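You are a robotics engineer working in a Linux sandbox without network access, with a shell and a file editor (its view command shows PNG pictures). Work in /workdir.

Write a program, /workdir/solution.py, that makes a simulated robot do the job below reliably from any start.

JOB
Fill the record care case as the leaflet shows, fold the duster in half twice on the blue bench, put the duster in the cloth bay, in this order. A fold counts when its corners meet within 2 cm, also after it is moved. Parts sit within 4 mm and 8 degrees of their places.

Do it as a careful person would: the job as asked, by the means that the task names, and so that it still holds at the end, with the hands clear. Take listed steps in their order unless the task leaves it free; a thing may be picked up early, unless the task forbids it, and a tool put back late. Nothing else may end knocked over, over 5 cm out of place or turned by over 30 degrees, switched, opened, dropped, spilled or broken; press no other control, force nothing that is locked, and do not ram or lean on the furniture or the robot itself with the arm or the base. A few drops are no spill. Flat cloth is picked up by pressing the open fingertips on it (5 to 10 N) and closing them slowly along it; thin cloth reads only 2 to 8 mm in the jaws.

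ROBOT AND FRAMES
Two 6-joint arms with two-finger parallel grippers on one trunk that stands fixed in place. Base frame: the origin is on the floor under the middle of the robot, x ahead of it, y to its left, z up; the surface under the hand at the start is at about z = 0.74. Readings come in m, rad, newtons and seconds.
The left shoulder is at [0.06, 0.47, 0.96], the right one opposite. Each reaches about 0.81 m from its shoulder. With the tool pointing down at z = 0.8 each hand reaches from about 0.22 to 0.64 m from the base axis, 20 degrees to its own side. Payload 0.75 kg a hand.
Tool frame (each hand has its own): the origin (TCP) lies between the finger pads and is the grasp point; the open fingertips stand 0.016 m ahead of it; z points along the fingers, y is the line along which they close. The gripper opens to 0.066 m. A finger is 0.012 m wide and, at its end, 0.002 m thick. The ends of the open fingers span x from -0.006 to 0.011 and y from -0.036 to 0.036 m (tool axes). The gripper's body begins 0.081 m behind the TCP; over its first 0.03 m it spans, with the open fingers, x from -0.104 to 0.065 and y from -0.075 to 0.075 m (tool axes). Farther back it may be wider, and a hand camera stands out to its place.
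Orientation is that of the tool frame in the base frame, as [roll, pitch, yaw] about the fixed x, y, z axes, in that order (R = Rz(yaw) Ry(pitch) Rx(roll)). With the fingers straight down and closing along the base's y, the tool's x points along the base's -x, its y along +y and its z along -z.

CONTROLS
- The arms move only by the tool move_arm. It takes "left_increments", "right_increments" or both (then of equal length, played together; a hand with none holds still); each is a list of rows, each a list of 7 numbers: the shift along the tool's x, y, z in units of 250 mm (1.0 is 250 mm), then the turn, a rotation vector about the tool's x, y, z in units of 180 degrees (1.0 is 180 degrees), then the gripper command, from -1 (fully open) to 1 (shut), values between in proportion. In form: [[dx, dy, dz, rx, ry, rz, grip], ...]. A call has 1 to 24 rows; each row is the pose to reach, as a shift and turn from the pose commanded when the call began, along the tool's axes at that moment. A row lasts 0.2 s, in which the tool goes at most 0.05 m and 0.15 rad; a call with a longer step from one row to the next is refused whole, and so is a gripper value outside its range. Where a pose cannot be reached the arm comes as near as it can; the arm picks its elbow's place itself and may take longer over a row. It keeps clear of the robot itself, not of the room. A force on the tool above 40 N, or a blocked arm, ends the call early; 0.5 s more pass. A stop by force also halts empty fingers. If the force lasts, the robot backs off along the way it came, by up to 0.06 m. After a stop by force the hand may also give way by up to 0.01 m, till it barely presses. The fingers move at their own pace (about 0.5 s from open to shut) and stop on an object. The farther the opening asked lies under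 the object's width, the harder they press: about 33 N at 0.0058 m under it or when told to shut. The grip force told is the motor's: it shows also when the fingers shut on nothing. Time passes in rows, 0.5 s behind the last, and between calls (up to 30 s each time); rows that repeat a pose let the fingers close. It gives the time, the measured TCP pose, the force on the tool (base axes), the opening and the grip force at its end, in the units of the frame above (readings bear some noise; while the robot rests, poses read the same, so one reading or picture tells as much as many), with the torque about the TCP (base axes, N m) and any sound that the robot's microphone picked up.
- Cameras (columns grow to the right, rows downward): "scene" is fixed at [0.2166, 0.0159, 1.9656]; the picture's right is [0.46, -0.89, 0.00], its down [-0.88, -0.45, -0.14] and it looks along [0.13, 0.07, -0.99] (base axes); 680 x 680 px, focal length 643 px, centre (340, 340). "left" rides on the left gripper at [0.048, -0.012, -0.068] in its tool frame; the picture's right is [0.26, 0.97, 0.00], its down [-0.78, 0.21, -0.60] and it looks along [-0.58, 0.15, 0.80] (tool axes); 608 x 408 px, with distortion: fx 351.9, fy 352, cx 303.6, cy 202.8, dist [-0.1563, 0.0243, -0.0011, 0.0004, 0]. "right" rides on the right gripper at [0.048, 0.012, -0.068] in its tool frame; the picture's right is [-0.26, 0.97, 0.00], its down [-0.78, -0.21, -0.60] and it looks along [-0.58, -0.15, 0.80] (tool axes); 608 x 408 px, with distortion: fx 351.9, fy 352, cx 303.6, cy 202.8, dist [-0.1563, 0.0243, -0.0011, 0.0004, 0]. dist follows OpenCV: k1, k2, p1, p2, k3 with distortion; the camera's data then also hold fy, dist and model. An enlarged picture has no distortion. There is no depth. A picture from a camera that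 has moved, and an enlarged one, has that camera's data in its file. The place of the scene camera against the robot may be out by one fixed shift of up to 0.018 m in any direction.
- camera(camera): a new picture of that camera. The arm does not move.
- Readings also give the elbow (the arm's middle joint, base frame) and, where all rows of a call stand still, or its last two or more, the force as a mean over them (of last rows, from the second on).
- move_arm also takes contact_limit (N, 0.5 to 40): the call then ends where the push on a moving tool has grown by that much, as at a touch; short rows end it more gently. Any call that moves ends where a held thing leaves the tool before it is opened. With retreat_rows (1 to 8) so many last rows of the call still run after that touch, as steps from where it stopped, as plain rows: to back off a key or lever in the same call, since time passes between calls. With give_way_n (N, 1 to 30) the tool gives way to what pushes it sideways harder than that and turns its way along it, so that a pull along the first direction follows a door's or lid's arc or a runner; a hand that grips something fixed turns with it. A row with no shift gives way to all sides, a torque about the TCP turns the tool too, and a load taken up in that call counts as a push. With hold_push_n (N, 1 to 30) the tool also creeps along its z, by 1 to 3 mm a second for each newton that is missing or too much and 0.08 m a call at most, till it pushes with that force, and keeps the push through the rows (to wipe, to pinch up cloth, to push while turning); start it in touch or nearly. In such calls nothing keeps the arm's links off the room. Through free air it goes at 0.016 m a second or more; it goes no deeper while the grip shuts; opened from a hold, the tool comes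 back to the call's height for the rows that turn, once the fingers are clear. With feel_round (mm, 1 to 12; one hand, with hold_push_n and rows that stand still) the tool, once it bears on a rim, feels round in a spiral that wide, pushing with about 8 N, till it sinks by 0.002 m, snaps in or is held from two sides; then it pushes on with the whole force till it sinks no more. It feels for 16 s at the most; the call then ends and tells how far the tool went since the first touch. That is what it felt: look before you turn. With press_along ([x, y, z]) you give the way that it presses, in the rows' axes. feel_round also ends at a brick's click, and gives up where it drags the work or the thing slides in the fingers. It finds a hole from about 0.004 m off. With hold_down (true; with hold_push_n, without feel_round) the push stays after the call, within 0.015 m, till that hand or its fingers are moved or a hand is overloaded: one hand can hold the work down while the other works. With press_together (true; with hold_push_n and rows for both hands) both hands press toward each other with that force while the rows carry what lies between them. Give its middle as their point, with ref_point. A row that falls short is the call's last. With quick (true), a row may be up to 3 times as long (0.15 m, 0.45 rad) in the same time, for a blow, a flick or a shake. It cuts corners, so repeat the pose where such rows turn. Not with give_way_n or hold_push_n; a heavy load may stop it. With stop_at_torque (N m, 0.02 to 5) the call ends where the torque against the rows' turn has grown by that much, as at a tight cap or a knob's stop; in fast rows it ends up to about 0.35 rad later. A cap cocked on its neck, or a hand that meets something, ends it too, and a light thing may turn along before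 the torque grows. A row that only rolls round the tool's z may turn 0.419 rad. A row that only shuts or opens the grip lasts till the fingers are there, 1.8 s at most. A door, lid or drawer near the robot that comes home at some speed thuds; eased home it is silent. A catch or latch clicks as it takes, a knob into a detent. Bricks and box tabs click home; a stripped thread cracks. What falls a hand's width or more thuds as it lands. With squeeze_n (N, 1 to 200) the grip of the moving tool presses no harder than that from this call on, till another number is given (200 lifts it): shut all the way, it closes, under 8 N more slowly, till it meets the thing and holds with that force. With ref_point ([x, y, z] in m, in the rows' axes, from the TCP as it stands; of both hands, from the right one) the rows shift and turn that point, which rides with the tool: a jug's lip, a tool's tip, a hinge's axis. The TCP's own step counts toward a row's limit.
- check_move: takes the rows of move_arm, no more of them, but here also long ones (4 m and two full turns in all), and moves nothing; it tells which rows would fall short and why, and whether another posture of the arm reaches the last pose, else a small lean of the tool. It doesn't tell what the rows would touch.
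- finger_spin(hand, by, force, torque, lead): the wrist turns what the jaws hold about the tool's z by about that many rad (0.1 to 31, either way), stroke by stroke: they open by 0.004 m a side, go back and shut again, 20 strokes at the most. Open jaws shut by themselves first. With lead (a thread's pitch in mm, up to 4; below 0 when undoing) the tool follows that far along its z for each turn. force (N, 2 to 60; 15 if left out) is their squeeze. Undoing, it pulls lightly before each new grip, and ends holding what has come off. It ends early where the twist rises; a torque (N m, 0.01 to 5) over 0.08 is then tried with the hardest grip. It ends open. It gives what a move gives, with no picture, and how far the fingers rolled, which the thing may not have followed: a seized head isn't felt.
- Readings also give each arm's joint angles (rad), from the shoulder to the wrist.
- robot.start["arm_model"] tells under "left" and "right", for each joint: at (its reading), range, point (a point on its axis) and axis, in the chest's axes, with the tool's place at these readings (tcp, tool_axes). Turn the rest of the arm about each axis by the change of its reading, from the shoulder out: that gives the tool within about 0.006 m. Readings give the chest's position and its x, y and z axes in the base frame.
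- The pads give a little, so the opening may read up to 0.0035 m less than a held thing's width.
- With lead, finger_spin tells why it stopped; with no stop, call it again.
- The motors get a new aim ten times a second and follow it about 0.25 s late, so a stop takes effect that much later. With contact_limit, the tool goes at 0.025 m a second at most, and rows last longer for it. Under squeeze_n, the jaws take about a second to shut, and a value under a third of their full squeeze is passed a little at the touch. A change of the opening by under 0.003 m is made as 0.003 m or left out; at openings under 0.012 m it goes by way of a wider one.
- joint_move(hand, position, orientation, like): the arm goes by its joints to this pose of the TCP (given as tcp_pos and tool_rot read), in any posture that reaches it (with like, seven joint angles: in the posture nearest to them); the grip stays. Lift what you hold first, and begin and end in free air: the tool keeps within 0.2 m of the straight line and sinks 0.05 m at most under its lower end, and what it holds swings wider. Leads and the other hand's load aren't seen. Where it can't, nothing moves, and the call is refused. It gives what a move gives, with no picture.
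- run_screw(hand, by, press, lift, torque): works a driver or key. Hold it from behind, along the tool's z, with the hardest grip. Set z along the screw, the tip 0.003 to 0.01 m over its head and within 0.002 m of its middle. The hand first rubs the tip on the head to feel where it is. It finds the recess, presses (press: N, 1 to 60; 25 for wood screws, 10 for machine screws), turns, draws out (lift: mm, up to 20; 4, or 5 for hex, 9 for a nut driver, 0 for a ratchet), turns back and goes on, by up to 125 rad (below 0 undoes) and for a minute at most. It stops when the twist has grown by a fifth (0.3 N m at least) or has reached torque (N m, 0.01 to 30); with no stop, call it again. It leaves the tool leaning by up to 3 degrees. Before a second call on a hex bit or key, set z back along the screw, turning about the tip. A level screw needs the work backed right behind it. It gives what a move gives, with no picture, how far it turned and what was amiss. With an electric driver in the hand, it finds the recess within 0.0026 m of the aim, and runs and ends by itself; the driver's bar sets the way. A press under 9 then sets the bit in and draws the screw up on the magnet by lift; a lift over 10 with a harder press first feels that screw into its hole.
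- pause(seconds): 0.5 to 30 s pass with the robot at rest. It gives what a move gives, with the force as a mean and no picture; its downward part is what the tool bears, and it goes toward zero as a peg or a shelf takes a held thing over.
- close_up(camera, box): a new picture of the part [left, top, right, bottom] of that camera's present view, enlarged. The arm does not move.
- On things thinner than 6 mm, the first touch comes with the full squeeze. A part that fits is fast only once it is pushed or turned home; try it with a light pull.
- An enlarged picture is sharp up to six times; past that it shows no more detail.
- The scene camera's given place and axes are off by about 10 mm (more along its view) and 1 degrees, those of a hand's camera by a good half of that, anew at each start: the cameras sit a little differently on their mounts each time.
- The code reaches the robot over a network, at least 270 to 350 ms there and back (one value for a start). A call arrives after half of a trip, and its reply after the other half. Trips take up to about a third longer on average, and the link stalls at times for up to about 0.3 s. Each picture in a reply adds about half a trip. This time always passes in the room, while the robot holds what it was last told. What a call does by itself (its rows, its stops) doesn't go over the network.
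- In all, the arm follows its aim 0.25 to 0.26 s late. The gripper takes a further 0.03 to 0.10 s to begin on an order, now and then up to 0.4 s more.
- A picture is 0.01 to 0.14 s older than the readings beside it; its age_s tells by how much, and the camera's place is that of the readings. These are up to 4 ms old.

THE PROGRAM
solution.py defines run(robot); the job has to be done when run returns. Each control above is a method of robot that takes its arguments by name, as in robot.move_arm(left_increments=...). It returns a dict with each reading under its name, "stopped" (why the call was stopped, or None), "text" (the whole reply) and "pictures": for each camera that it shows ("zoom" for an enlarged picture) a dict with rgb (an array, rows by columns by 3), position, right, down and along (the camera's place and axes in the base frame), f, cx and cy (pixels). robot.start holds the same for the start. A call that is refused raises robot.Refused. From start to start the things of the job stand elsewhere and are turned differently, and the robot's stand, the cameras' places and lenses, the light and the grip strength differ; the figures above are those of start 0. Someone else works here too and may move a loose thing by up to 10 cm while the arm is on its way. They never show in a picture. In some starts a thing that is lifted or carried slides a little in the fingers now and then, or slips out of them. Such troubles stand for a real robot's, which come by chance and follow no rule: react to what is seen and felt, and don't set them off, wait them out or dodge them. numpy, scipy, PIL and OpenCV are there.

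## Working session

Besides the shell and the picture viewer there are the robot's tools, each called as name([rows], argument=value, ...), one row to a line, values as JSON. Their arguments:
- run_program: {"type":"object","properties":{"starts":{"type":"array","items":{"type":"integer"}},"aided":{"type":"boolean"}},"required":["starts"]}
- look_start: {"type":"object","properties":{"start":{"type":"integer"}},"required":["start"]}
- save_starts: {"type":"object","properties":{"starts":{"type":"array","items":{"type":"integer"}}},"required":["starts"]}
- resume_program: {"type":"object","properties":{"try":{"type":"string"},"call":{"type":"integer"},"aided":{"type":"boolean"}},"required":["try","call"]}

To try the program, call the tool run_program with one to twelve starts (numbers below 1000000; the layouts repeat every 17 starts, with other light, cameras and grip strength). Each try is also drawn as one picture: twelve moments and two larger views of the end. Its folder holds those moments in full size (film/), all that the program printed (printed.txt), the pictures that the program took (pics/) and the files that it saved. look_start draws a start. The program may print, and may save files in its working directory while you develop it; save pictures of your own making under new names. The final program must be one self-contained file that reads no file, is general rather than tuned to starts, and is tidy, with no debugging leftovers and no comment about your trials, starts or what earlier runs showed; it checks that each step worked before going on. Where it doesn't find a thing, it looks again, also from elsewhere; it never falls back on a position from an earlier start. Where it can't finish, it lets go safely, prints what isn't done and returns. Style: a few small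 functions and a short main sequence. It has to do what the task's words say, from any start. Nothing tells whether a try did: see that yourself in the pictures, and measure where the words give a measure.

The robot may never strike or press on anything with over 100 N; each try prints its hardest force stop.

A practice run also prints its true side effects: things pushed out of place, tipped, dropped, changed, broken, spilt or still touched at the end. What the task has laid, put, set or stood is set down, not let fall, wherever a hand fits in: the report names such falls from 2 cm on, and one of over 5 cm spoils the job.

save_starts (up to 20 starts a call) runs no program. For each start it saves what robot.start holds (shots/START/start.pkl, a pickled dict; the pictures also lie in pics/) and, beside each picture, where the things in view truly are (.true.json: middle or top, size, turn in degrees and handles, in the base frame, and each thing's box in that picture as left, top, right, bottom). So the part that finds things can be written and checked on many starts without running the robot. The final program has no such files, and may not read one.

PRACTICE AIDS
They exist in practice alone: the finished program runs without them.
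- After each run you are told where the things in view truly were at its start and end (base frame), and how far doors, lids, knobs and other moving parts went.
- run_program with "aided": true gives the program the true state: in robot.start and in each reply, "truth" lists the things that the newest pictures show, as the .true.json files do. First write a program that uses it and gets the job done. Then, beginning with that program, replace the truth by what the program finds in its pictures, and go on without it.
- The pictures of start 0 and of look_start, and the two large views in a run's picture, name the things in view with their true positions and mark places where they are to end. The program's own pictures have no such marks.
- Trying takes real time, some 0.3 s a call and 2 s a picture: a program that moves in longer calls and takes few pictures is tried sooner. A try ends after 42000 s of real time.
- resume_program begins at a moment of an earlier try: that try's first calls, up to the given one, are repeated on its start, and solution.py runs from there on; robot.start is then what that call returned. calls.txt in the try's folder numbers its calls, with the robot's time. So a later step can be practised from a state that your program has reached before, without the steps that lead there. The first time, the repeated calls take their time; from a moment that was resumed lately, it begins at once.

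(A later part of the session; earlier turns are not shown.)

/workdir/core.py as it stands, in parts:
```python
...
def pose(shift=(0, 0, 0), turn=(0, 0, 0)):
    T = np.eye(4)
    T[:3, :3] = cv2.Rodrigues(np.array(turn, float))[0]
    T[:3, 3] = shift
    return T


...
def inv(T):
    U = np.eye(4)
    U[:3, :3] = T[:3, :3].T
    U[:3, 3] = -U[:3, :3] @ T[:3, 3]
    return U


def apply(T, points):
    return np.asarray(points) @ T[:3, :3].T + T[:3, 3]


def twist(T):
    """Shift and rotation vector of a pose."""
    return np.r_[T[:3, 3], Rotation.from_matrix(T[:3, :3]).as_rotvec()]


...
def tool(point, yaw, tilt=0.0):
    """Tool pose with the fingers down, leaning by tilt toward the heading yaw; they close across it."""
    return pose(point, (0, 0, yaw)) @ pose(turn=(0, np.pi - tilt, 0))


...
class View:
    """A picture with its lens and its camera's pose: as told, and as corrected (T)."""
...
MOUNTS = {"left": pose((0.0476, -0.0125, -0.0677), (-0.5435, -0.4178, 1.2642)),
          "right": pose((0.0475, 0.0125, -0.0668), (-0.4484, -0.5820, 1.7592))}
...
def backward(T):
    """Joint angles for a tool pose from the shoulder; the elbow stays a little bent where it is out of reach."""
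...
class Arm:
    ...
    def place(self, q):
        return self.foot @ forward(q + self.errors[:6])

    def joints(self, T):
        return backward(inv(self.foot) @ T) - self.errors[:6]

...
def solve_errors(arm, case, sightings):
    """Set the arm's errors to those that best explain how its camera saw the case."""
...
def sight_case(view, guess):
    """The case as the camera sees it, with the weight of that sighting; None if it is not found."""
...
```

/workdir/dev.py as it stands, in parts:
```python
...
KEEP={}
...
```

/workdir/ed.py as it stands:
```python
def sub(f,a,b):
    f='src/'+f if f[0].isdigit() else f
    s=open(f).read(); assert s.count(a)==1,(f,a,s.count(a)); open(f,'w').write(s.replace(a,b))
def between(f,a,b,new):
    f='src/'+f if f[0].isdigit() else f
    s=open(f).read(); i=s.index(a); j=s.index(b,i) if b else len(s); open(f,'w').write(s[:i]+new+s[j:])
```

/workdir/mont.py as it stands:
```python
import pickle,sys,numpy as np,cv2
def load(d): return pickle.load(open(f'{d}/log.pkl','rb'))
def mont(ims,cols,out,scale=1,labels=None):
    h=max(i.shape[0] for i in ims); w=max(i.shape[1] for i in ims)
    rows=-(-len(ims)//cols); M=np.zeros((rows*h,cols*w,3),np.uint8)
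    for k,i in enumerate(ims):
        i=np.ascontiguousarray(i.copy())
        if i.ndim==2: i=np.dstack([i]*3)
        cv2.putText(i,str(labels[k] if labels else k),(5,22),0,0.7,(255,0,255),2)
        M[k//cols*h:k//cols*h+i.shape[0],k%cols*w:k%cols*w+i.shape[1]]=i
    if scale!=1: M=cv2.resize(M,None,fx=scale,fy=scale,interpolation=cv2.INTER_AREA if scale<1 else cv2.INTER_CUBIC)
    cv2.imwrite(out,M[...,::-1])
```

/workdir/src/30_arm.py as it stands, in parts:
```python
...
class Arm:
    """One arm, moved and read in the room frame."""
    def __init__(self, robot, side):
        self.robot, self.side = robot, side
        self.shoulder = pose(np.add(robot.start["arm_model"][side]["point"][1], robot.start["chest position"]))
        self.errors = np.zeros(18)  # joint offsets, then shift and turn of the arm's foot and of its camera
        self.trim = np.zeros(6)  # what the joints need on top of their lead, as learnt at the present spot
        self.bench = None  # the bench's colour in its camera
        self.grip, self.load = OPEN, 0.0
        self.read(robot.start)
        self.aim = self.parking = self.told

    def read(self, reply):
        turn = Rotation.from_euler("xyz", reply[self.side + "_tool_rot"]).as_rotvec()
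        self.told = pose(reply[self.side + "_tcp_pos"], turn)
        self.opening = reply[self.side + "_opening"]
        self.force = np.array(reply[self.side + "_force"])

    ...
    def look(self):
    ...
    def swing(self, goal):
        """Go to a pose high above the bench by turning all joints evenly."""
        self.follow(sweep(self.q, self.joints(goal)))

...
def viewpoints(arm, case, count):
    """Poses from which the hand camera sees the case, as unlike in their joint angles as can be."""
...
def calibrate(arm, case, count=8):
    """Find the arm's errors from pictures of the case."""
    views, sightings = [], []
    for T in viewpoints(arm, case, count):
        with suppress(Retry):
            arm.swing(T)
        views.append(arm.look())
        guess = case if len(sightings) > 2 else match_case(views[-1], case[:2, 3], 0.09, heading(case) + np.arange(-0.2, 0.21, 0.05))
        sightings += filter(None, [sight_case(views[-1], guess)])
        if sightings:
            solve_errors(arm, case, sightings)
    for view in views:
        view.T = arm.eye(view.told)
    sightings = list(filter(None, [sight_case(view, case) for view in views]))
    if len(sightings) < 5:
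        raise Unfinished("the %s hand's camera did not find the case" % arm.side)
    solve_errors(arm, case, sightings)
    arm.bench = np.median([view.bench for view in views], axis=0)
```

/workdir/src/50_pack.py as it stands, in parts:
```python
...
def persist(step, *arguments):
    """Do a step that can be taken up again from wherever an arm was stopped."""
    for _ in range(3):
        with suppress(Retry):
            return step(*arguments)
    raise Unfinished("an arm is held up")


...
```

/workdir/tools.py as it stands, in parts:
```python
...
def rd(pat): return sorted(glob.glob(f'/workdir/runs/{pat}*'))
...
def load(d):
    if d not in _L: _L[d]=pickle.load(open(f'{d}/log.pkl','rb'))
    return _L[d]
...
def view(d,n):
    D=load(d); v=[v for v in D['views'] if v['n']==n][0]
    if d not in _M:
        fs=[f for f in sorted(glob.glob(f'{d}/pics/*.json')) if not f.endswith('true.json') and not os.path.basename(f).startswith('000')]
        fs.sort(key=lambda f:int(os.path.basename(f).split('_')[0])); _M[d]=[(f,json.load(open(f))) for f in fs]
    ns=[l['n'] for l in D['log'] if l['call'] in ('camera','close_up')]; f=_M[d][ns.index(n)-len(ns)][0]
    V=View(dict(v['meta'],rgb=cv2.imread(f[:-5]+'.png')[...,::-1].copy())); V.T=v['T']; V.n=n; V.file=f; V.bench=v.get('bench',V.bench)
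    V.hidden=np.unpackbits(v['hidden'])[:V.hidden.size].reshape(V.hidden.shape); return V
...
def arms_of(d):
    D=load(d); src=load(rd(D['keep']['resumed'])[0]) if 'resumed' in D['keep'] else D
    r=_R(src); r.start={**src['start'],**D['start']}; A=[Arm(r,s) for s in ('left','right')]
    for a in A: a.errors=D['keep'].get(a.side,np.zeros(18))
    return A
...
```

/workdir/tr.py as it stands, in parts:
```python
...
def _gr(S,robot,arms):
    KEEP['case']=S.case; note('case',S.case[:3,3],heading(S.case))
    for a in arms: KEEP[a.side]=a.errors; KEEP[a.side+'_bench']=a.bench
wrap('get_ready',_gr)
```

View /workdir/v/a.png

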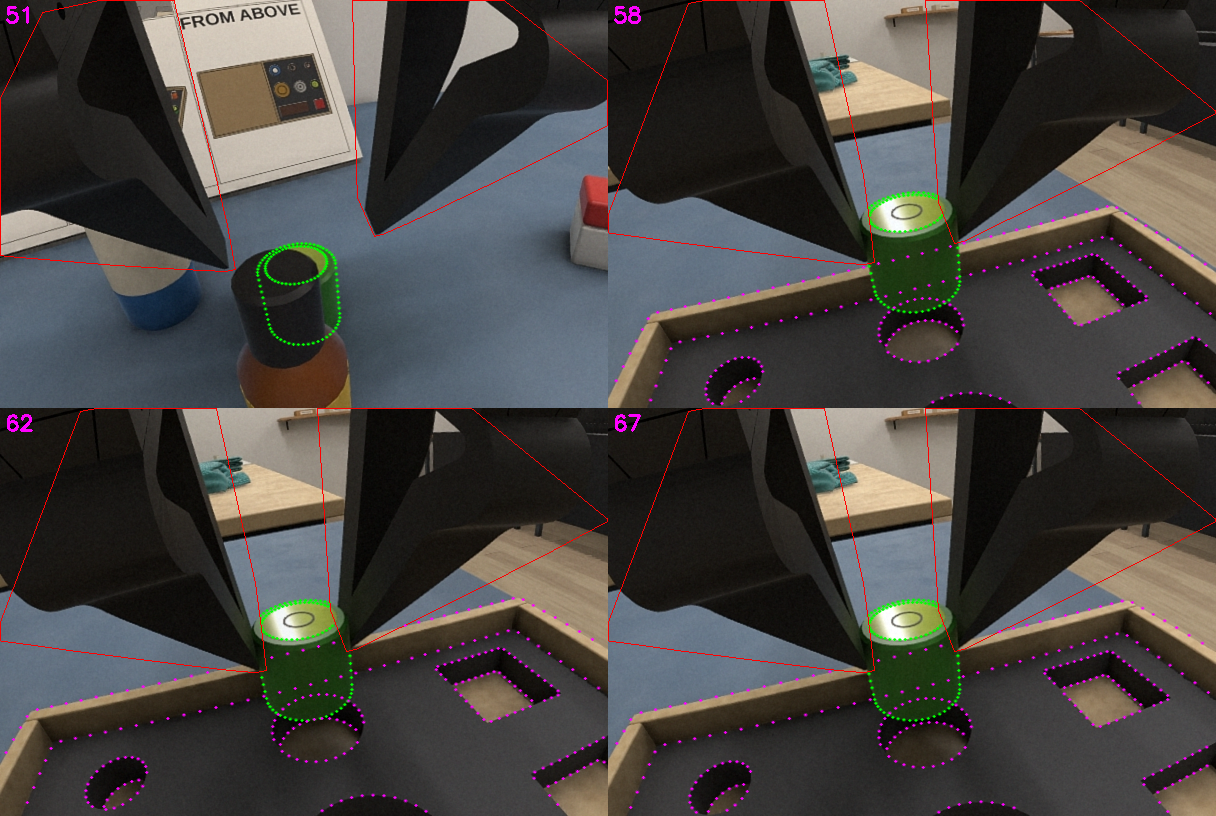

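```bash
cd /workdir; cat src/20_vision.py | sed -n 1,178p; cat runs/156_start204/pics/000_right.json; echo; cat runs/156_start156/pics/000_right.json; cat tools.py | head -50
```

```text
# ---------------------------------------------------------------- pictures

class View:
    """A picture with its lens and its camera's pose: as told, and as corrected (T)."""

    def __init__(self, picture):
        self.rgb = picture["rgb"]
        self.smooth = cv2.GaussianBlur(self.rgb.astype(np.float32), (0, 0), 0.8)
        self.focal = np.array([picture["f"], picture.get("fy", picture["f"])])
        self.centre = np.array([picture["cx"], picture["cy"]]) - 0.5
        self.dist = np.array(picture.get("dist", np.zeros(5)), float)
        axes = np.column_stack([picture[k] for k in ("right", "down", "along")])
        self.told = self.T = pose(picture["position"], Rotation.from_matrix(axes).as_rotvec())
        self.hidden = np.zeros(self.rgb.shape[:2], np.uint8)
        sample = self.smooth[::8, ::8].reshape(-1, 3) + 8
        blue = sample[:, 2] / sample[:, 0]
        self.bench = np.median(sample[blue >= np.quantile(blue, 0.7)], axis=0)  # the bluest large thing in a wide view

    def project(self, points):
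        d = (points - self.T[:3, 3]) @ self.T[:3, :3]
        depth = np.maximum(d[..., 2], 1e-3)
        x, y = d[..., 0] / depth, d[..., 1] / depth
        k1, k2, p1, p2, k3 = self.dist
        r2 = np.minimum(x * x + y * y, 2.0)
        gain = 1 + r2 * (k1 + r2 * (k2 + r2 * k3))
        bent = [x * gain + 2 * p1 * x * y + p2 * (r2 + 2 * x * x), y * gain + 2 * p2 * x * y + p1 * (r2 + 2 * y * y)]
        return np.stack(bent, -1) * self.focal + self.centre

    def shows(self, pixels, margin=3):
        height, width = self.hidden.shape
        u, v = np.moveaxis(np.clip(pixels, 0, (width - 1, height - 1)).astype(int), -1, 0)
        return (u >= margin) & (u < width - margin) & (v >= margin) & (v < height - margin) & (self.hidden[v, u] == 0)

    def colours(self, pixels):
        """Colours at a table of pixels (rows x columns x 2)."""
        return cv2.remap(self.smooth, pixels.astype(np.float32), None, cv2.INTER_LINEAR, borderMode=cv2.BORDER_REPLICATE)

    def tints(self, pixels):
        """Those colours against that of the bench, as PAINTS has them."""
        return np.log((self.colours(pixels) + 8) / self.bench) @ np.array([[3, 0, 1], [-3, -3, 1], [0, 3, 1]]) / 3

    def top_view(self, xs, ys, z):
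        """The picture as a map of the plane at height z, and where it is known."""
        pixels = self.project(lift(grid(xs, ys), z)).reshape(len(xs), len(ys), 2)
        return self.colours(pixels), self.shows(pixels)


def edge_pixels(view, edges, T):
    """Those edge points of a model at T that the view can see, with their pixels and normals there."""
    points, tangents = edges(apply(inv(T), view.T[:3, 3]))
    pixels = view.project(apply(T, points))
    along = unit(view.project(apply(T, points + 1e-4 * tangents)) - pixels)
    seen = view.shows(pixels)
    return points[seen], pixels[seen], along[seen] @ [[0, -1], [1, 0]]


def find_edges(view, pixels, normals, span, signed):
    """Offset and strength of the sharpest step in colour (signed: rise in red) along each normal.

    A step in brightness alone counts for less, as shadows make those.
    """
    steps = np.arange(-span - 1, span + 1.01, 0.5)
    line = pixels[:, None] + steps[:, None] * normals[:, None]
    side = (normals @ [[0, 1], [-1, 0]])[:, None]
    profile = sum(view.colours(line + k * side) for k in (-1, 0, 1)) / 3
    rise = profile[:, 2:] - profile[:, :-2]
    rise = rise[..., 0] if signed else np.linalg.norm(rise - 0.7 * rise.mean(-1, keepdims=True), axis=-1) / 0.75
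    peak = (rise[:, 1:-1] >= rise[:, :-2]) & (rise[:, 1:-1] >= rise[:, 2:])
    merit = peak * np.sqrt(np.maximum(rise[:, 1:-1], 0)) * np.exp(-0.7 * (steps[2:-2] / span) ** 2)
    best = merit.argmax(1)
    a, b, c = (rise[np.arange(len(best)), best + k] for k in range(3))
    offset = steps[best + 2] + 0.25 * np.clip((a - c) / np.minimum(a - 2 * b + c, -1e-6), -1, 1)
    return offset, np.where(merit.max(1) > 0, b, 0)


def edge_gaps(view, edges, T, span, signed):
    """A row for each edge point in view: the offset and strength of the picture's edge, and how a move shifts the point."""
    points, pixels, normals = edge_pixels(view, edges, T)
    if not len(points):
        return np.zeros((0, 8))
    moved = np.array([view.project(apply(T @ pose(d[:3], d[3:]), points)) for d in 1e-6 * np.eye(6)])
    return np.column_stack([*find_edges(view, pixels, normals, span, signed), *((moved - pixels) * normals).sum(-1) / 1e-6])


def align(views, edges, T, sigma, spans, signed=False):
    """Move a model from T, about as far as sigma allows, till its edges lie on those of the pictures.

    Gives the pose, the share of its edges that were found there, and the pose's information matrix.
    """
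    start, prior, share, information = T, np.diag(1 / np.square(sigma)), 0.0, np.zeros((6, 6))
    for span in spans:
        rows = np.vstack([edge_gaps(view, edges, T, span, signed) for view in views])
        if len(rows) < 25:
            return T, 0.0, information
        offset, strength, J = rows[:, 0], rows[:, 1], rows[:, 2:]
        drift, step = twist(inv(start) @ T), np.zeros(6)
        for scale in span / np.array([1.5, 2.5, 4, 4]):
            weight = np.clip((strength - 1.5) / 6, 0, 1) / (1 + ((offset - J @ step) / scale) ** 2) / scale ** 2
            information = J.T @ (weight[:, None] * J) / 4
            step = np.linalg.solve(information + prior, J.T @ (weight * offset) / 4 - prior @ drift)
        T = T @ pose(step[:3], step[3:])
        share = np.mean((np.abs(offset - J @ step) < span / 2) & (strength > 3))
    return T, share, information


# ---------------------------------------------------------------- the case

FLOOR, FOAM, RIM = 0.006, 0.018, 0.030
DEPTH = FOAM - FLOOR
CASE = np.array([0.1025, 0.185])
TRAY = (0.0, -0.098), (0.0965, 0.081), 0.0
BAY = (0.0, 0.084), (0.0965, 0.095), 0.0
POCKETS = {  # middle, half size and radius, in the order of the leaflet
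    "bubble level": ((0.0, -0.158), (0, 0), 0.015),
    "single adapter": ((0.0, -0.109), (0, 0), 0.020),
    "record weight": ((0.0, -0.049), (0, 0), 0.026),
    "spare stylus pod": ((-0.066, -0.154), (0.016, 0.016), 0.0),
    "record brush": ((-0.066, -0.070), (0.017, 0.047), 0.0),
    "stylus fluid bottle": ((0.066, -0.102), (0, 0), 0.013),
    "stylus brush": ((0.066, -0.154), (0, 0), 0.010),
    "wash bottle": ((0.066, -0.046), (0, 0), 0.018),
}


def within(shape, points):
    middle, core, radius = shape
    return -outside(core, radius, points[..., :2] - middle)


def case_edges(eye):
    """The edges of the case that can be seen from eye, each directed with its lighter side to the left."""
    found = []

    def depth(shape, points, z):
        return within(shape, eye + (points - eye) * (z - eye[2]) / (points[:, 2:] - eye[2]))

    def add(points, lighter, seen):
        found.append((points[seen], lift(lighter[seen] @ [[0, -1], [1, 0]], 0)))

    for pocket in POCKETS.values():
        points, out = outline(pocket[1], pocket[2], 0.003)
        top, bottom = lift(points + pocket[0], FOAM), lift(points + pocket[0], FLOOR)
        add(top, -out, (depth(pocket, top, FLOOR) > 0.001) & (depth(TRAY, top, RIM) > 0.001))
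        add(top, out, (depth(pocket, top, FLOOR) < -0.003) & (depth(TRAY, top, RIM) > 0.001))
        add(bottom, -out, (depth(pocket, bottom, FOAM) > 0.001) & (depth(TRAY, bottom, RIM) > 0.001))
    points, out = outline(CASE, 0, 0.006)
    add(lift(points, RIM), -out, ((eye[:2] - points) * out).sum(1) < -0.005)
    points, out = outline(TRAY[1], 0, 0.006)
    facing = ((eye[:2] - points - TRAY[0]) * out).sum(1)
    add(lift(points + TRAY[0], RIM), out, facing > 0.005)
    add(lift(points + TRAY[0], FOAM), out, facing < -0.005)
    return tuple(np.vstack(part) for part in zip(*found))


def match_case(view, around, span, yaws):
    """Where a map of the case's light wood best matches the view, within span of a point."""
    cell, half = 0.004, 0.22
    ticks = np.arange(-span - half, span + half, cell)
    colours, known = view.top_view(around[0] + ticks, around[1] + ticks, BENCH + FOAM)
    wood = np.clip((colours[..., 0] - 0.75 * colours[..., 2]) / np.median(view.smooth[..., 1]), 0.25, 0.6)
    wood = np.where(known, wood - 0.4, 0).astype(np.float32)
    inner, best = np.arange(-half, half, cell), (-np.inf,)
    for yaw in yaws:
        points = apply(flat(0, 0, 0, -yaw), lift(grid(inner, inner), 0))
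        light = (within(TRAY, points) < 0) | np.any([within(p, points) > 0.001 for p in POCKETS.values()], axis=0)
        edge = outside(CASE, 0, points)
        model = np.where(edge < 0, np.where(within(BAY, points) > 0.01, 0.3, 2.0 * light - 1), -1.0 * (edge < 0.012))
        scores = cv2.matchTemplate(wood, model.reshape(len(inner), -1).astype(np.float32), cv2.TM_CCORR)
        _, score, _, (column, row) = cv2.minMaxLoc(scores)
        if score > best[0]:
            best = score, flat(around[0] + ticks[row] + half, around[1] + ticks[column] + half, BENCH, yaw)
    return best[1]


def fit_case(view, guess, sigma=(0.02, 0.02, 0.02, 0.05, 0.05, 0.1), spans=(12, 9, 6, 4, 2.5, 1.5, 1.5)):
    return align([view], case_edges, guess, sigma, spans, signed=True)

{"position": [0.288, -0.7014, 1.0245], "right": [0.2576, 0.9662, 0.0152], "down": [0.7906, -0.2198, 0.5715], "along": [0.5555, -0.1352, -0.8204], "f": 351.9, "cx": 303.6, "cy": 202.8, "fy": 352.0, "dist": [-0.1563, 0.0243, -0.0011, 0.0004, 0], "model": "radial", "age_s": 0.1}
{"position": [0.2765, -0.7098, 1.071], "right": [0.2576, 0.9661, 0.0166], "down": [0.7896, -0.2204, 0.5727], "along": [0.5569, -0.1344, -0.8196], "f": 351.9, "cx": 303.6, "cy": 202.8, "fy": 352.0, "dist": [-0.1563, 0.0243, -0.0011, 0.0004, 0], "model": "radial", "age_s": 0.025}import pickle,glob,json,cv2,numpy as np,os
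from mont import mont
from core import *
np.set_printoptions(precision=4,suppress=True,linewidth=200)
def rd(pat): return sorted(glob.glob(f'/workdir/runs/{pat}*'))
_L={}
def load(d):
    if d not in _L: _L[d]=pickle.load(open(f'{d}/log.pkl','rb'))
    return _L[d]
_M={}
def view(d,n):
    D=load(d); v=[v for v in D['views'] if v['n']==n][0]
    if d not in _M:
        fs=[f for f in sorted(glob.glob(f'{d}/pics/*.json')) if not f.endswith('true.json') and not os.path.basename(f).startswith('000')]
        fs.sort(key=lambda f:int(os.path.basename(f).split('_')[0])); _M[d]=[(f,json.load(open(f))) for f in fs]
    ns=[l['n'] for l in D['log'] if l['call'] in ('camera','close_up')]; f=_M[d][ns.index(n)-len(ns)][0]
    V=View(dict(v['meta'],rgb=cv2.imread(f[:-5]+'.png')[...,::-1].copy())); V.T=v['T']; V.n=n; V.file=f; V.bench=v.get('bench',V.bench)
    V.hidden=np.unpackbits(v['hidden'])[:V.hidden.size].reshape(V.hidden.shape); return V
def dots(im,px,col=(0,255,0),r=10):
    for p in px: cv2.circle(im,tuple(np.clip(np.round(p*16),-1e5,1e5).astype(int).tolist()),r,col,-1,cv2.LINE_AA,4)
    return im
def overlay(v,edges,T,im=None,col=(0,255,0),r=10):
    im=np.ascontiguousarray(v.rgb.copy()) if im is None else im
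    cs,_=cv2.findContours(v.hidden,0,1); cv2.drawContours(im,cs,-1,(255,0,0),1)
    return dots(im,edge_pixels(v,edges,T)[1],col,r)
class _R:
    def __init__(s,D): s.start=D['start']
def arms_of(d):
    D=load(d); src=load(rd(D['keep']['resumed'])[0]) if 'resumed' in D['keep'] else D
    r=_R(src); r.start={**src['start'],**D['start']}; A=[Arm(r,s) for s in ('left','right')]
    for a in A: a.errors=D['keep'].get(a.side,np.zeros(18))
    return A
def skeleton(a,q):
    """told-frame points with radii"""
    T=a.shoulder@forward(q); up=a.shoulder@pose(turn=(0,0,q[0]))@pose(turn=(0,q[1]+CRANK,0))@pose((0,0,UPPER)); wr=apply(T,(0,0,-HAND))
    link=np.vstack([np.linspace(up[:3,3],wr,12),np.linspace(wr,apply(T,(0,0,-0.11)),5)])
    box=np.vstack([grid(np.linspace(-0.105,-0.04,4),np.linspace(-0.04,0.04,4),(-0.085,-0.13)),grid(np.linspace(-0.03,0.034,3),np.linspace(-0.075,0.075,7),(-0.065,-0.1)),grid([0.067],(-0.025,0.025),(-0.066,-0.1))])
    return np.vstack([link,apply(T,box)]),np.r_[np.full(len(link),0.035),np.zeros(len(box))]
def apart(L,qL,R,qR):
    (a,ra),(b,rb)=skeleton(L,qL),skeleton(R,qR); return (np.linalg.norm(a[:,None]-b,axis=-1)-ra[:,None]-rb).min()

def scene_at(d,n):
    """the scene as surveyed from the last zoom up to call n"""
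    D=load(d); S=Scene.__new__(Scene); S.case=D['keep']['case']; S.places={}; S.failed=[]; S.whole=view(d,D['views'][0]['n'])
    if 'places' in D['keep']:
        k=max(k for k in D['keep']['places'] if k<=n); S.case,pl=D['keep']['places'][k]; S.places={p:pl[p.name] for p in PARTS if p.name in pl}; V=view(d,k)
    else:
        V=view(d,[v['n'] for v in D['views'] if v['n']<=n and v['meta']['f']>700][-1]); S.leaflet=None; S.find_leaflet(V); S.find_parts(V,PARTS)
    S.find_leaflet(V); S.find_bare(V); return S,V
```

```bash
cd /workdir; cat > t62.py <<'E'
from tools import *
import glob
np.set_printoptions(precision=1,suppress=True,linewidth=200)
rows=[]
for d in sorted(glob.glob('runs/1[45]*_start*')):
    try: D=load(d)
    except Exception: continue
    for s in ('left','right'):
        if s in D['keep']:
            e=D['keep'][s]; c=apply(inv(MOUNTS[s]),e[12:15]+MOUNTS[s][:3,3])*1000
            rows.append((d[5:],s,c,np.degrees(e[15:])))
C=np.array([r[2] for r in rows]); print(len(C),'std in camera axes',C.std(0),C.mean(0),np.array([r[3] for r in rows]).std(0))
for r in rows:
    if abs(r[2][2])>12: print(r)
E
python3 t62.py
```

```text
244 std in camera axes [3.3 3.4 6.4] [ 0.3  0.2 -0.2] [0.3 0.4 0. ]
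('143_start107', 'right', array([ 3.1, -2.8, 13.5]), array([ 0.2, -0.4, -0. ]))
('144_start117', 'left', array([  1. ,   1.9, -15.2]), array([ 0. ,  0.6, -0. ]))
('144_start118', 'right', array([-3.7,  5. , 13.5]), array([ 0.3,  0.5, -0. ]))
('151_start160', 'right', array([-3.8, -2.1, 15.4]), array([0. , 0.3, 0. ]))
('151_start162', 'right', array([-1.9,  2.7, 13.9]), array([-0.4,  0.1, -0. ]))
('151_start164', 'left', array([ 6.4, -2.1, 17.4]), array([-0.1,  0.5,  0. ]))
('151_start164', 'right', array([ 2.3,  1.7, 12.7]), array([-0.4, -0. ,  0. ]))
('151_start166', 'left', array([ -0.8,   4.3, -14.5]), array([-0.1,  0.4,  0. ]))
('151_start166', 'right', array([-0.3, -0.1, 16.9]), array([-0.1,  0.2, -0. ]))
('152_start171', 'left', array([ -6.7,  -0.6, -16.7]), array([ 0.6,  0.6, -0.1]))
('152_start173', 'right', array([ 0.9,  2.5, 17.2]), array([ 0.3,  0.4, -0. ]))
('153_start179', 'left', array([  2.6,  -0.5, -15.9]), array([ 0.5, -0.2, -0. ]))
('153_start185', 'left', array([ -0.3,   0.8, -13.3]), array([ 0.4, -0.2, -0. ]))
('154_start189', 'left', array([-5. ,  1.6, 12.3]), array([-0.5,  0.2, -0. ]))
('154_start192', 'left', array([ 0.2, -2.3, 12.8]), array([ 0.2, -0.2, -0. ]))
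('154_start196', 'right', array([  1.5,  -1.6, -15.6]), array([-0.7, -0.4, -0. ]))
('156_start204', 'right', array([ -2. ,  -3.2, -21.8]), array([0.1, 0.6, 0.1]))
('156_start208', 'left', array([  4.7,  -0.7, -13. ]), array([ 0.5, -0.6,  0. ]))
```

```bash
cd /workdir; cat > t63.py <<'E'
from tools import *
import glob
np.set_printoptions(precision=1,suppress=True,linewidth=200)
rows=[]
for d in sorted(glob.glob('runs/1[45]*_start*')):
    try: D=load(d)
    except Exception: continue
    for s in ('left','right'):
        f=f'{d}/pics/000_{s}.json'
        if not os.path.exists(f): continue
        j=json.load(open(f)); st=D['start']
        T=pose(st[s+'_tcp_pos'],Rotation.from_euler('xyz',st[s+'_tool_rot']).as_rotvec())
        V=View(dict(j,rgb=np.zeros((16,16,3),np.uint8)))
        rows.append((d[5:],s,twist(inv(MOUNTS[s])@inv(T)@V.told)*1000,j['f']))
C=np.array([r[2] for r in rows]); print(len(C),C.std(0),C.mean(0),np.abs(C).max(0),set(r[3] for r in rows))
for r in rows:
    if '204' in r[0] or np.abs(r[2][:3]).max()>1.5: print(r)
E
python3 t63.py | head -20
```

```text
254 [0.3 0.3 0.6 1.  1.1 1.1] [-0.  -0.   0.1 -0.4 -0.4 -0.2] [0.8 1.4 8.4 3.3 2.9 3.4] {351.9}
('152_start171', 'left', array([-0.4, -0.1,  2.1,  1.5, -2. ,  1.1]), 351.9)
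('154_start196', 'right', array([ 0.5, -0.3,  2.5, -1.7,  0.5, -0.7]), 351.9)
('156_start204', 'left', array([ 0.3, -0.1, -0.2,  0.5, -0.7, -0.8]), 351.9)
('156_start204', 'right', array([ 0. ,  0. ,  8.4,  0.3, -1.8, -1.7]), 351.9)
```

```bash
cd /workdir; cat > t64.py <<'E'
from tools import *
import glob
np.set_printoptions(precision=2,suppress=True,linewidth=200)
A=[];B=[];S0=[]
for d in sorted(glob.glob('runs/15[1-6]*_start*')):
    try: D=load(d)
    except Exception: continue
    V={v['n']:v for v in D['views']}; L=D['log']
    for s in ('left','right'):
        def m(r,meta):
            T=pose(r[s+'_tcp_pos'],Rotation.from_euler('xyz',r[s+'_tool_rot']).as_rotvec())
            return twist(inv(MOUNTS[s])@inv(T)@View(dict(meta,rgb=np.zeros((16,16,3),np.uint8))).told)*1000
        M=np.array([m(a['r'],V[b['n']]['meta']) for a,b in zip(L,L[1:]) if b['call']=='camera' and b['kw']['camera']==s and s+'_tcp_pos' in a['r'] and b['n'] in V][:8])
        z=m(D['start'],json.load(open(f'{d}/pics/000_{s}.json')))
        if abs(z[2])<1.5: A.append(M.mean(0)); B.append(M.std(0)); S0.append(z)
        else: print(d,z,M.mean(0))
A,B,S0=map(np.array,(A,B,S0)); print('mean of 8: mean',A.mean(0),'std',A.std(0),'within',B.mean(0)); print('start',S0.mean(0),S0.std(0),'corr',[np.corrcoef(A[:,k],S0[:,k])[0,1].round(2) for k in range(6)])
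print([l['r'] for l in L if l['call']=='camera'][3].keys())
E
python3 t64.py; grep -n MOUNTS src/*.py *.py | grep -v "^core\|^solution\|^e[0-9]\|^t[0-9]" | cut -c1-150
```

```text
runs/152_start171 [-0.42 -0.09  2.07  1.46 -1.96  1.05] [ 0.1   0.23  1.93 -0.54 -1.68 -1.45]
runs/154_start196 [ 0.52 -0.3   2.49 -1.69  0.45 -0.69] [ 0.05 -0.25  1.86 -0.49  0.86 -1.21]
runs/156_start204 [ 0.    0.04  8.38  0.31 -1.81 -1.68] [ 0.19 -0.31  8.21  0.43  0.24 -0.68]
mean of 8: mean [-0.01 -0.07 -0.09 -0.43 -0.24  0.04] std [0.24 0.26 0.23 0.69 0.65 0.76] within [0.28 0.33 0.28 1.05 0.96 0.83]
start [ 0.05 -0.03  0.02 -0.47 -0.19 -0.08] [0.3  0.31 0.27 1.07 1.05 0.98] corr [np.float64(0.3), np.float64(0.62), np.float64(0.49), np.float64(0.32), np.float64(0.44), np.float64(0.38)]
dict_keys(['stopped', 'text', 'taken', 'truth'])
src/30_arm.py:7:MOUNTS = {"left": pose((0.0476, -0.0125, -0.0677), (-0.5435, -0.4178, 1.2642)),
src/30_arm.py:101:        mount = MOUNTS[self.side]
src/30_arm.py:107:        self.told = view.told @ inv(MOUNTS[self.side])
src/30_arm.py:220:    mount, options = MOUNTS[arm.side][:3, 3], []
src/50_pack.py:40:    mount, arm.grip = MOUNTS[arm.side][:3, 3], OPEN
```

```bash
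cd /workdir; cat > t65.py <<'E'
from tools import *
import core,glob
from multiprocessing import Pool
np.set_printoptions(precision=2,suppress=True,linewidth=200)
def job(d):
    D=load(d); V={v['n']:v for v in D['views']}; L=D['log']; out=[]
    for a in arms_of(d):
        s=a.side
        def m(r,meta):
            T=pose(r[s+'_tcp_pos'],Rotation.from_euler('xyz',r[s+'_tool_rot']).as_rotvec())
            return twist(inv(MOUNTS[s])@inv(T)@View(dict(meta,rgb=np.zeros((16,16,3),np.uint8))).told)*1000
        prs=[(p,b) for p,b in zip(L,L[1:]) if b['call']=='camera' and b['kw']['camera']==s and s+'_tcp_pos' in p['r'] and b['n'] in V]
        M=np.array([m(p['r'],V[b['n']]['meta']) for p,b in prs])
        case=D['keep']['case']; S=[]
        for p,b in prs[:8]:
            v=view(d,b['n']); v.T=a.eye(v.told); S+=filter(None,[sight_case(v,case)])
        T=tool((0.42,0.08 if s=='right' else 0.33,0.756),np.pi/2,0.5 if s=='right' else -0.25); q=a.joints(T)
        c0=apply(inv(MOUNTS[s]),a.errors[12:15]+MOUNTS[s][:3,3])*1000
        def eye(told): return a.place(backward(inv(a.shoulder)@told@inv(MOUNTS[s])))@MOUNTS[s]@pose(a.errors[12:15],a.errors[15:])
        a.eye=eye; core.ERROR_SIGMA=np.r_[np.repeat([0.015,0.05,0.02,0.02],3),0.0035,0.0035,0.008,[0.007]*3]; a.errors=a.errors.copy(); a.errors[12:]=0
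        solve_errors(a,case,S); solve_errors(a,case,S)
        out.append((d[5:],s,M[:8].mean(0),M[8:].mean(0) if len(M)>14 else None,c0,a.errors[12:15]*1000,(a.place(q)-T)[:3,3]*1000))
    return out
ds=sorted(glob.glob('runs/15[1-4]_start*'))
R=sum(Pool(6).map(job,ds),[])
A=np.array([r[2] for r in R if r[3] is not None and abs(r[2][2])<1.5]); B=np.array([r[3] for r in R if r[3] is not None and abs(r[2][2])<1.5])
print('later',B.mean(0),B.std(0),'later-first',(B-A).mean(0),(B-A).std(0))
print('shift old',np.std([r[4] for r in R],0),'new',np.std([r[5] for r in R],0),'tcp change',np.std([r[6] for r in R],0),np.abs([r[6] for r in R]).max(0))
E
nproc; time python3 t65.py
```

```text
2
later [ 0.02 -0.13 -0.09 -0.43 -0.34 -0.05] [0.19 0.28 0.16 0.59 0.66 0.69] later-first [-0.03 -0.03  0.02 -0.19 -0.05 -0.02] [0.11 0.14 0.12 0.46 0.44 0.47]
shift old [3.42 3.25 7.46] new [3.37 3.19 7.49] tcp change [1.89 2.22 0.15] [10.09 12.54  0.74]
real	0m38.054s
user	1m12.721s
sys	0m1.108s
```

```bash
cd /workdir; cat >> t65.py <<'E'
print('median abs',np.median(np.abs([r[6] for r in R]),0))
for r in R:
    if np.abs(r[6]).max()>1: print(r[0],r[1],r[4],r[5],r[6])
E
python3 t65.py | tail -n +3
```

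```text
median abs [0.02 0.01 0.02]
151_start153 right [ 5.08 -1.14 -1.88] [ 4.78 -0.92 -1.89] [-5.91 -7.03  0.44]
152_start177 right [-2.9   5.43 -7.08] [-2.71  5.65 -7.09] [-10.09 -12.54   0.74]
153_start180 right [ 2.28  1.67 -4.98] [ 1.9   2.47 -4.98] [-7.78 -8.79  0.54]
153_start181 right [ 5.26 -2.48  4.83] [ 5.37 -2.38  4.84] [-1.86 -2.25  0.16]
154_start180 right [ 2.19  1.45 -4.82] [ 1.8   2.23 -4.83] [-7.89 -8.91  0.55]
154_start187 right [ 1.11 -1.9   1.59] [ 1.13 -1.53  1.61] [-8.51 -9.73  0.65]
```

```bash
cd /workdir; python3 - <<'E'
from ed import *
f='src/30_arm.py'
between(f,'MOUNTS = {"left"','GIVE = ','') if 0 else None
s=open(f).read()
a=s.index('MOUNTS = {"left"'); b=s.index('GIVE = '); old=s[a:b]; s=s[:a]+s[b:]
open(f,'w').write(s)
open('tools.py','a').write('\n'+old)
sub(f,'''        self.aim = self.parking = self.told
''','''        self.aim = self.parking = self.told
        self.mount = inv(self.told) @ View(robot.start["pictures"][side]).told  # its camera in the tool frame, as told
''')
sub(f,'''        mount = MOUNTS[self.side]
        q = backward(inv(self.shoulder) @ told @ inv(mount))
        return self.place(q) @ pose(self.errors[12:15], self.errors[15:]) @ mount
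''','''        q = backward(inv(self.shoulder) @ told @ inv(self.mount))
        return self.place(q) @ pose(self.errors[12:15], self.errors[15:]) @ self.mount
''')
sub(f,'inv(MOUNTS[self.side])','inv(self.mount)')
sub(f,'MOUNTS[arm.side][:3, 3]','arm.mount[:3, 3]')
sub('src/50_pack.py','MOUNTS[arm.side][:3, 3]','arm.mount[:3, 3]')
sub(f,'''    views, sightings = [], []
    for T in viewpoints(arm, case, count):
        with suppress(Retry):
            arm.swing(T)
        views.append(arm.look())
''','''    views, sightings, mounts = [], [], []
    for T in viewpoints(arm, case, count):
        persist(arm.swing, T)
        told = arm.told
        views.append(arm.look())
        mounts.append(twist(inv(told) @ views[-1].told))
''')
sub(f,'''    for view in views:
        view.T = arm.eye(view.told)
''','''    arm.mount = pose(*np.median(mounts, axis=0).reshape(2, 3))
    for view in views:
        view.T = arm.eye(view.told)
''')
sub(f,'''        persist(arm.swing, T)
''','''        with suppress(Retry):
            arm.swing(T)
''')
sub('tools.py','''r.start={**src['start'],**D['start']}; A=[Arm(r,s) for s in ('left','right')]
    for a in A: a.errors=D['keep'].get(a.side,np.zeros(18))''','''r.start={**src['start'],**D['start'],'pictures':{s:dict(D['views'][0]['meta'],rgb=np.zeros((16,16,3),np.uint8)) for s in ('left','right')}}; A=[Arm(r,s) for s in ('left','right')]
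    for a in A: a.errors=D['keep'].get(a.side,np.zeros(18)); a.mount=D['keep'].get(a.side+'_mount',MOUNTS[a.side])''')
sub('tr.py',"KEEP[a.side+'_bench']=a.bench","KEEP[a.side+'_bench']=a.bench; KEEP[a.side+'_mount']=a.mount")
E
python3 pk.py 2>&1 | tail -1; cat pk.py; tail -30 runs/155_start208/calls.txt | cut -c1-80 | head -5; grep -n "camera\|close" runs/155_start208/calls.txt | tail -22 | cut -c1-70
```

```text
IndexError: list index out of range
# pk.py cols height run:n,n ... : montage of the pictures of calls n (harness numbering)
import sys
from tools import *
ims=[];lab=[];H=int(sys.argv[2])
for a in sys.argv[3:]:
    r,ns=a.split(':'); d=rd(r)[-1]; D=load(d); allv=[v['n'] for v in D['views']]
    calls=[l['n'] for l in D['log'] if l['call'] in ('camera','close_up')]
    fs=sorted([f for f in glob.glob(d+'/pics/*.png') if not os.path.basename(f).startswith('000')],key=lambda f:int(os.path.basename(f).split('_')[0]))
    for n in ns.split(','):
        sel=[c for c in calls if int(n.split('-')[0])<=c<=int(n.split('-')[-1])] if '-' in n else [max(c for c in calls if c<=int(n))]
        for c in sel:
            im=cv2.imread(fs[calls.index(c)-len(calls)])[...,::-1]; ims.append(cv2.resize(im,(H*im.shape[1]//im.shape[0],H),interpolation=cv2.INTER_AREA)); lab.append('%s:%d'%(r[:3],c))
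mont(ims,int(sys.argv[1]),'v/a.png',labels=lab,scale=1)
389 978.1 s move_arm
390 979.3 s move_arm
391 980.4 s move_arm
392 982.6 s move_arm
393 986.3 s move_arm
278:278 704.3 s camera
285:285 719.1 s camera
288:288 726.4 s close_up
290:290 733.1 s camera
295:295 747.3 s camera
303:303 764.7 s camera
307:307 774.1 s close_up
308:308 774.8 s camera
311:311 782.3 s camera
317:317 798.0 s camera
324:324 817.8 s camera
327:327 825.8 s camera
334:334 849.2 s camera
362:362 916.6 s camera
365:365 925.0 s camera
373:373 950.3 s camera
407:407 1022.7 s camera
410:410 1031.6 s camera
412:412 1034.8 s camera
414:414 1038.8 s camera
416:416 1043.8 s camera
418:418 1049.6 s camera
```

```bash
cd /workdir; cat > lp.py <<'E'
# lp.py cols height RUN first last : the last pictures of a clean run (counted from the end)
import sys
from tools import *
H=int(sys.argv[2]); d=rd(sys.argv[3])[-1]
fs=sorted(glob.glob(d+'/pics/*.png'),key=lambda f:int(os.path.basename(f).split('_')[0]))[-int(sys.argv[4]):][:int(sys.argv[5])]
ims=[cv2.imread(f)[...,::-1] for f in fs]
mont([cv2.resize(im,(H*im.shape[1]//im.shape[0],H),interpolation=cv2.INTER_AREA) for im in ims],int(sys.argv[1]),'v/a.png',labels=[os.path.basename(f)[:-4] for f in fs],scale=1)
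E
python3 lp.py 3 300 155_start208 9 5; sed -n 373,407p runs/155_start208/calls.txt | cut -c1-80 | tr '\n' ';'
```

```text
373 950.3 s camera;374 954.8 s move_arm;375 956.3 s move_arm;376 958.1 s move_arm;377 959.9 s move_arm;378 961.6 s move_arm;379 963.4 s move_arm;380 964.8 s move_arm;381 966.1 s move_arm;382 967.4 s move_arm;383 968.9 s move_arm;384 970.3 s move_arm;385 971.8 s move_arm;386 973.3 s move_arm;387 974.6 s move_arm;388 976.3 s move_arm;389 978.1 s move_arm;390 979.3 s move_arm;391 980.4 s move_arm;392 982.6 s move_arm;393 986.3 s move_arm;394 992.0 s move_arm;395 995.6 s move_arm;396 996.9 s move_arm;397 997.9 s move_arm;398 999.1 s move_arm;399 1002.0 s move_arm;400 1004.9 s move_arm;401 1010.6 s move_arm;402 1011.6 s move_arm;403 1012.7 s joint_move;404 1018.5 s move_arm;405 1021.3 s move_arm;406 1022.4 s joint_move;407 1022.7 s camera;
```

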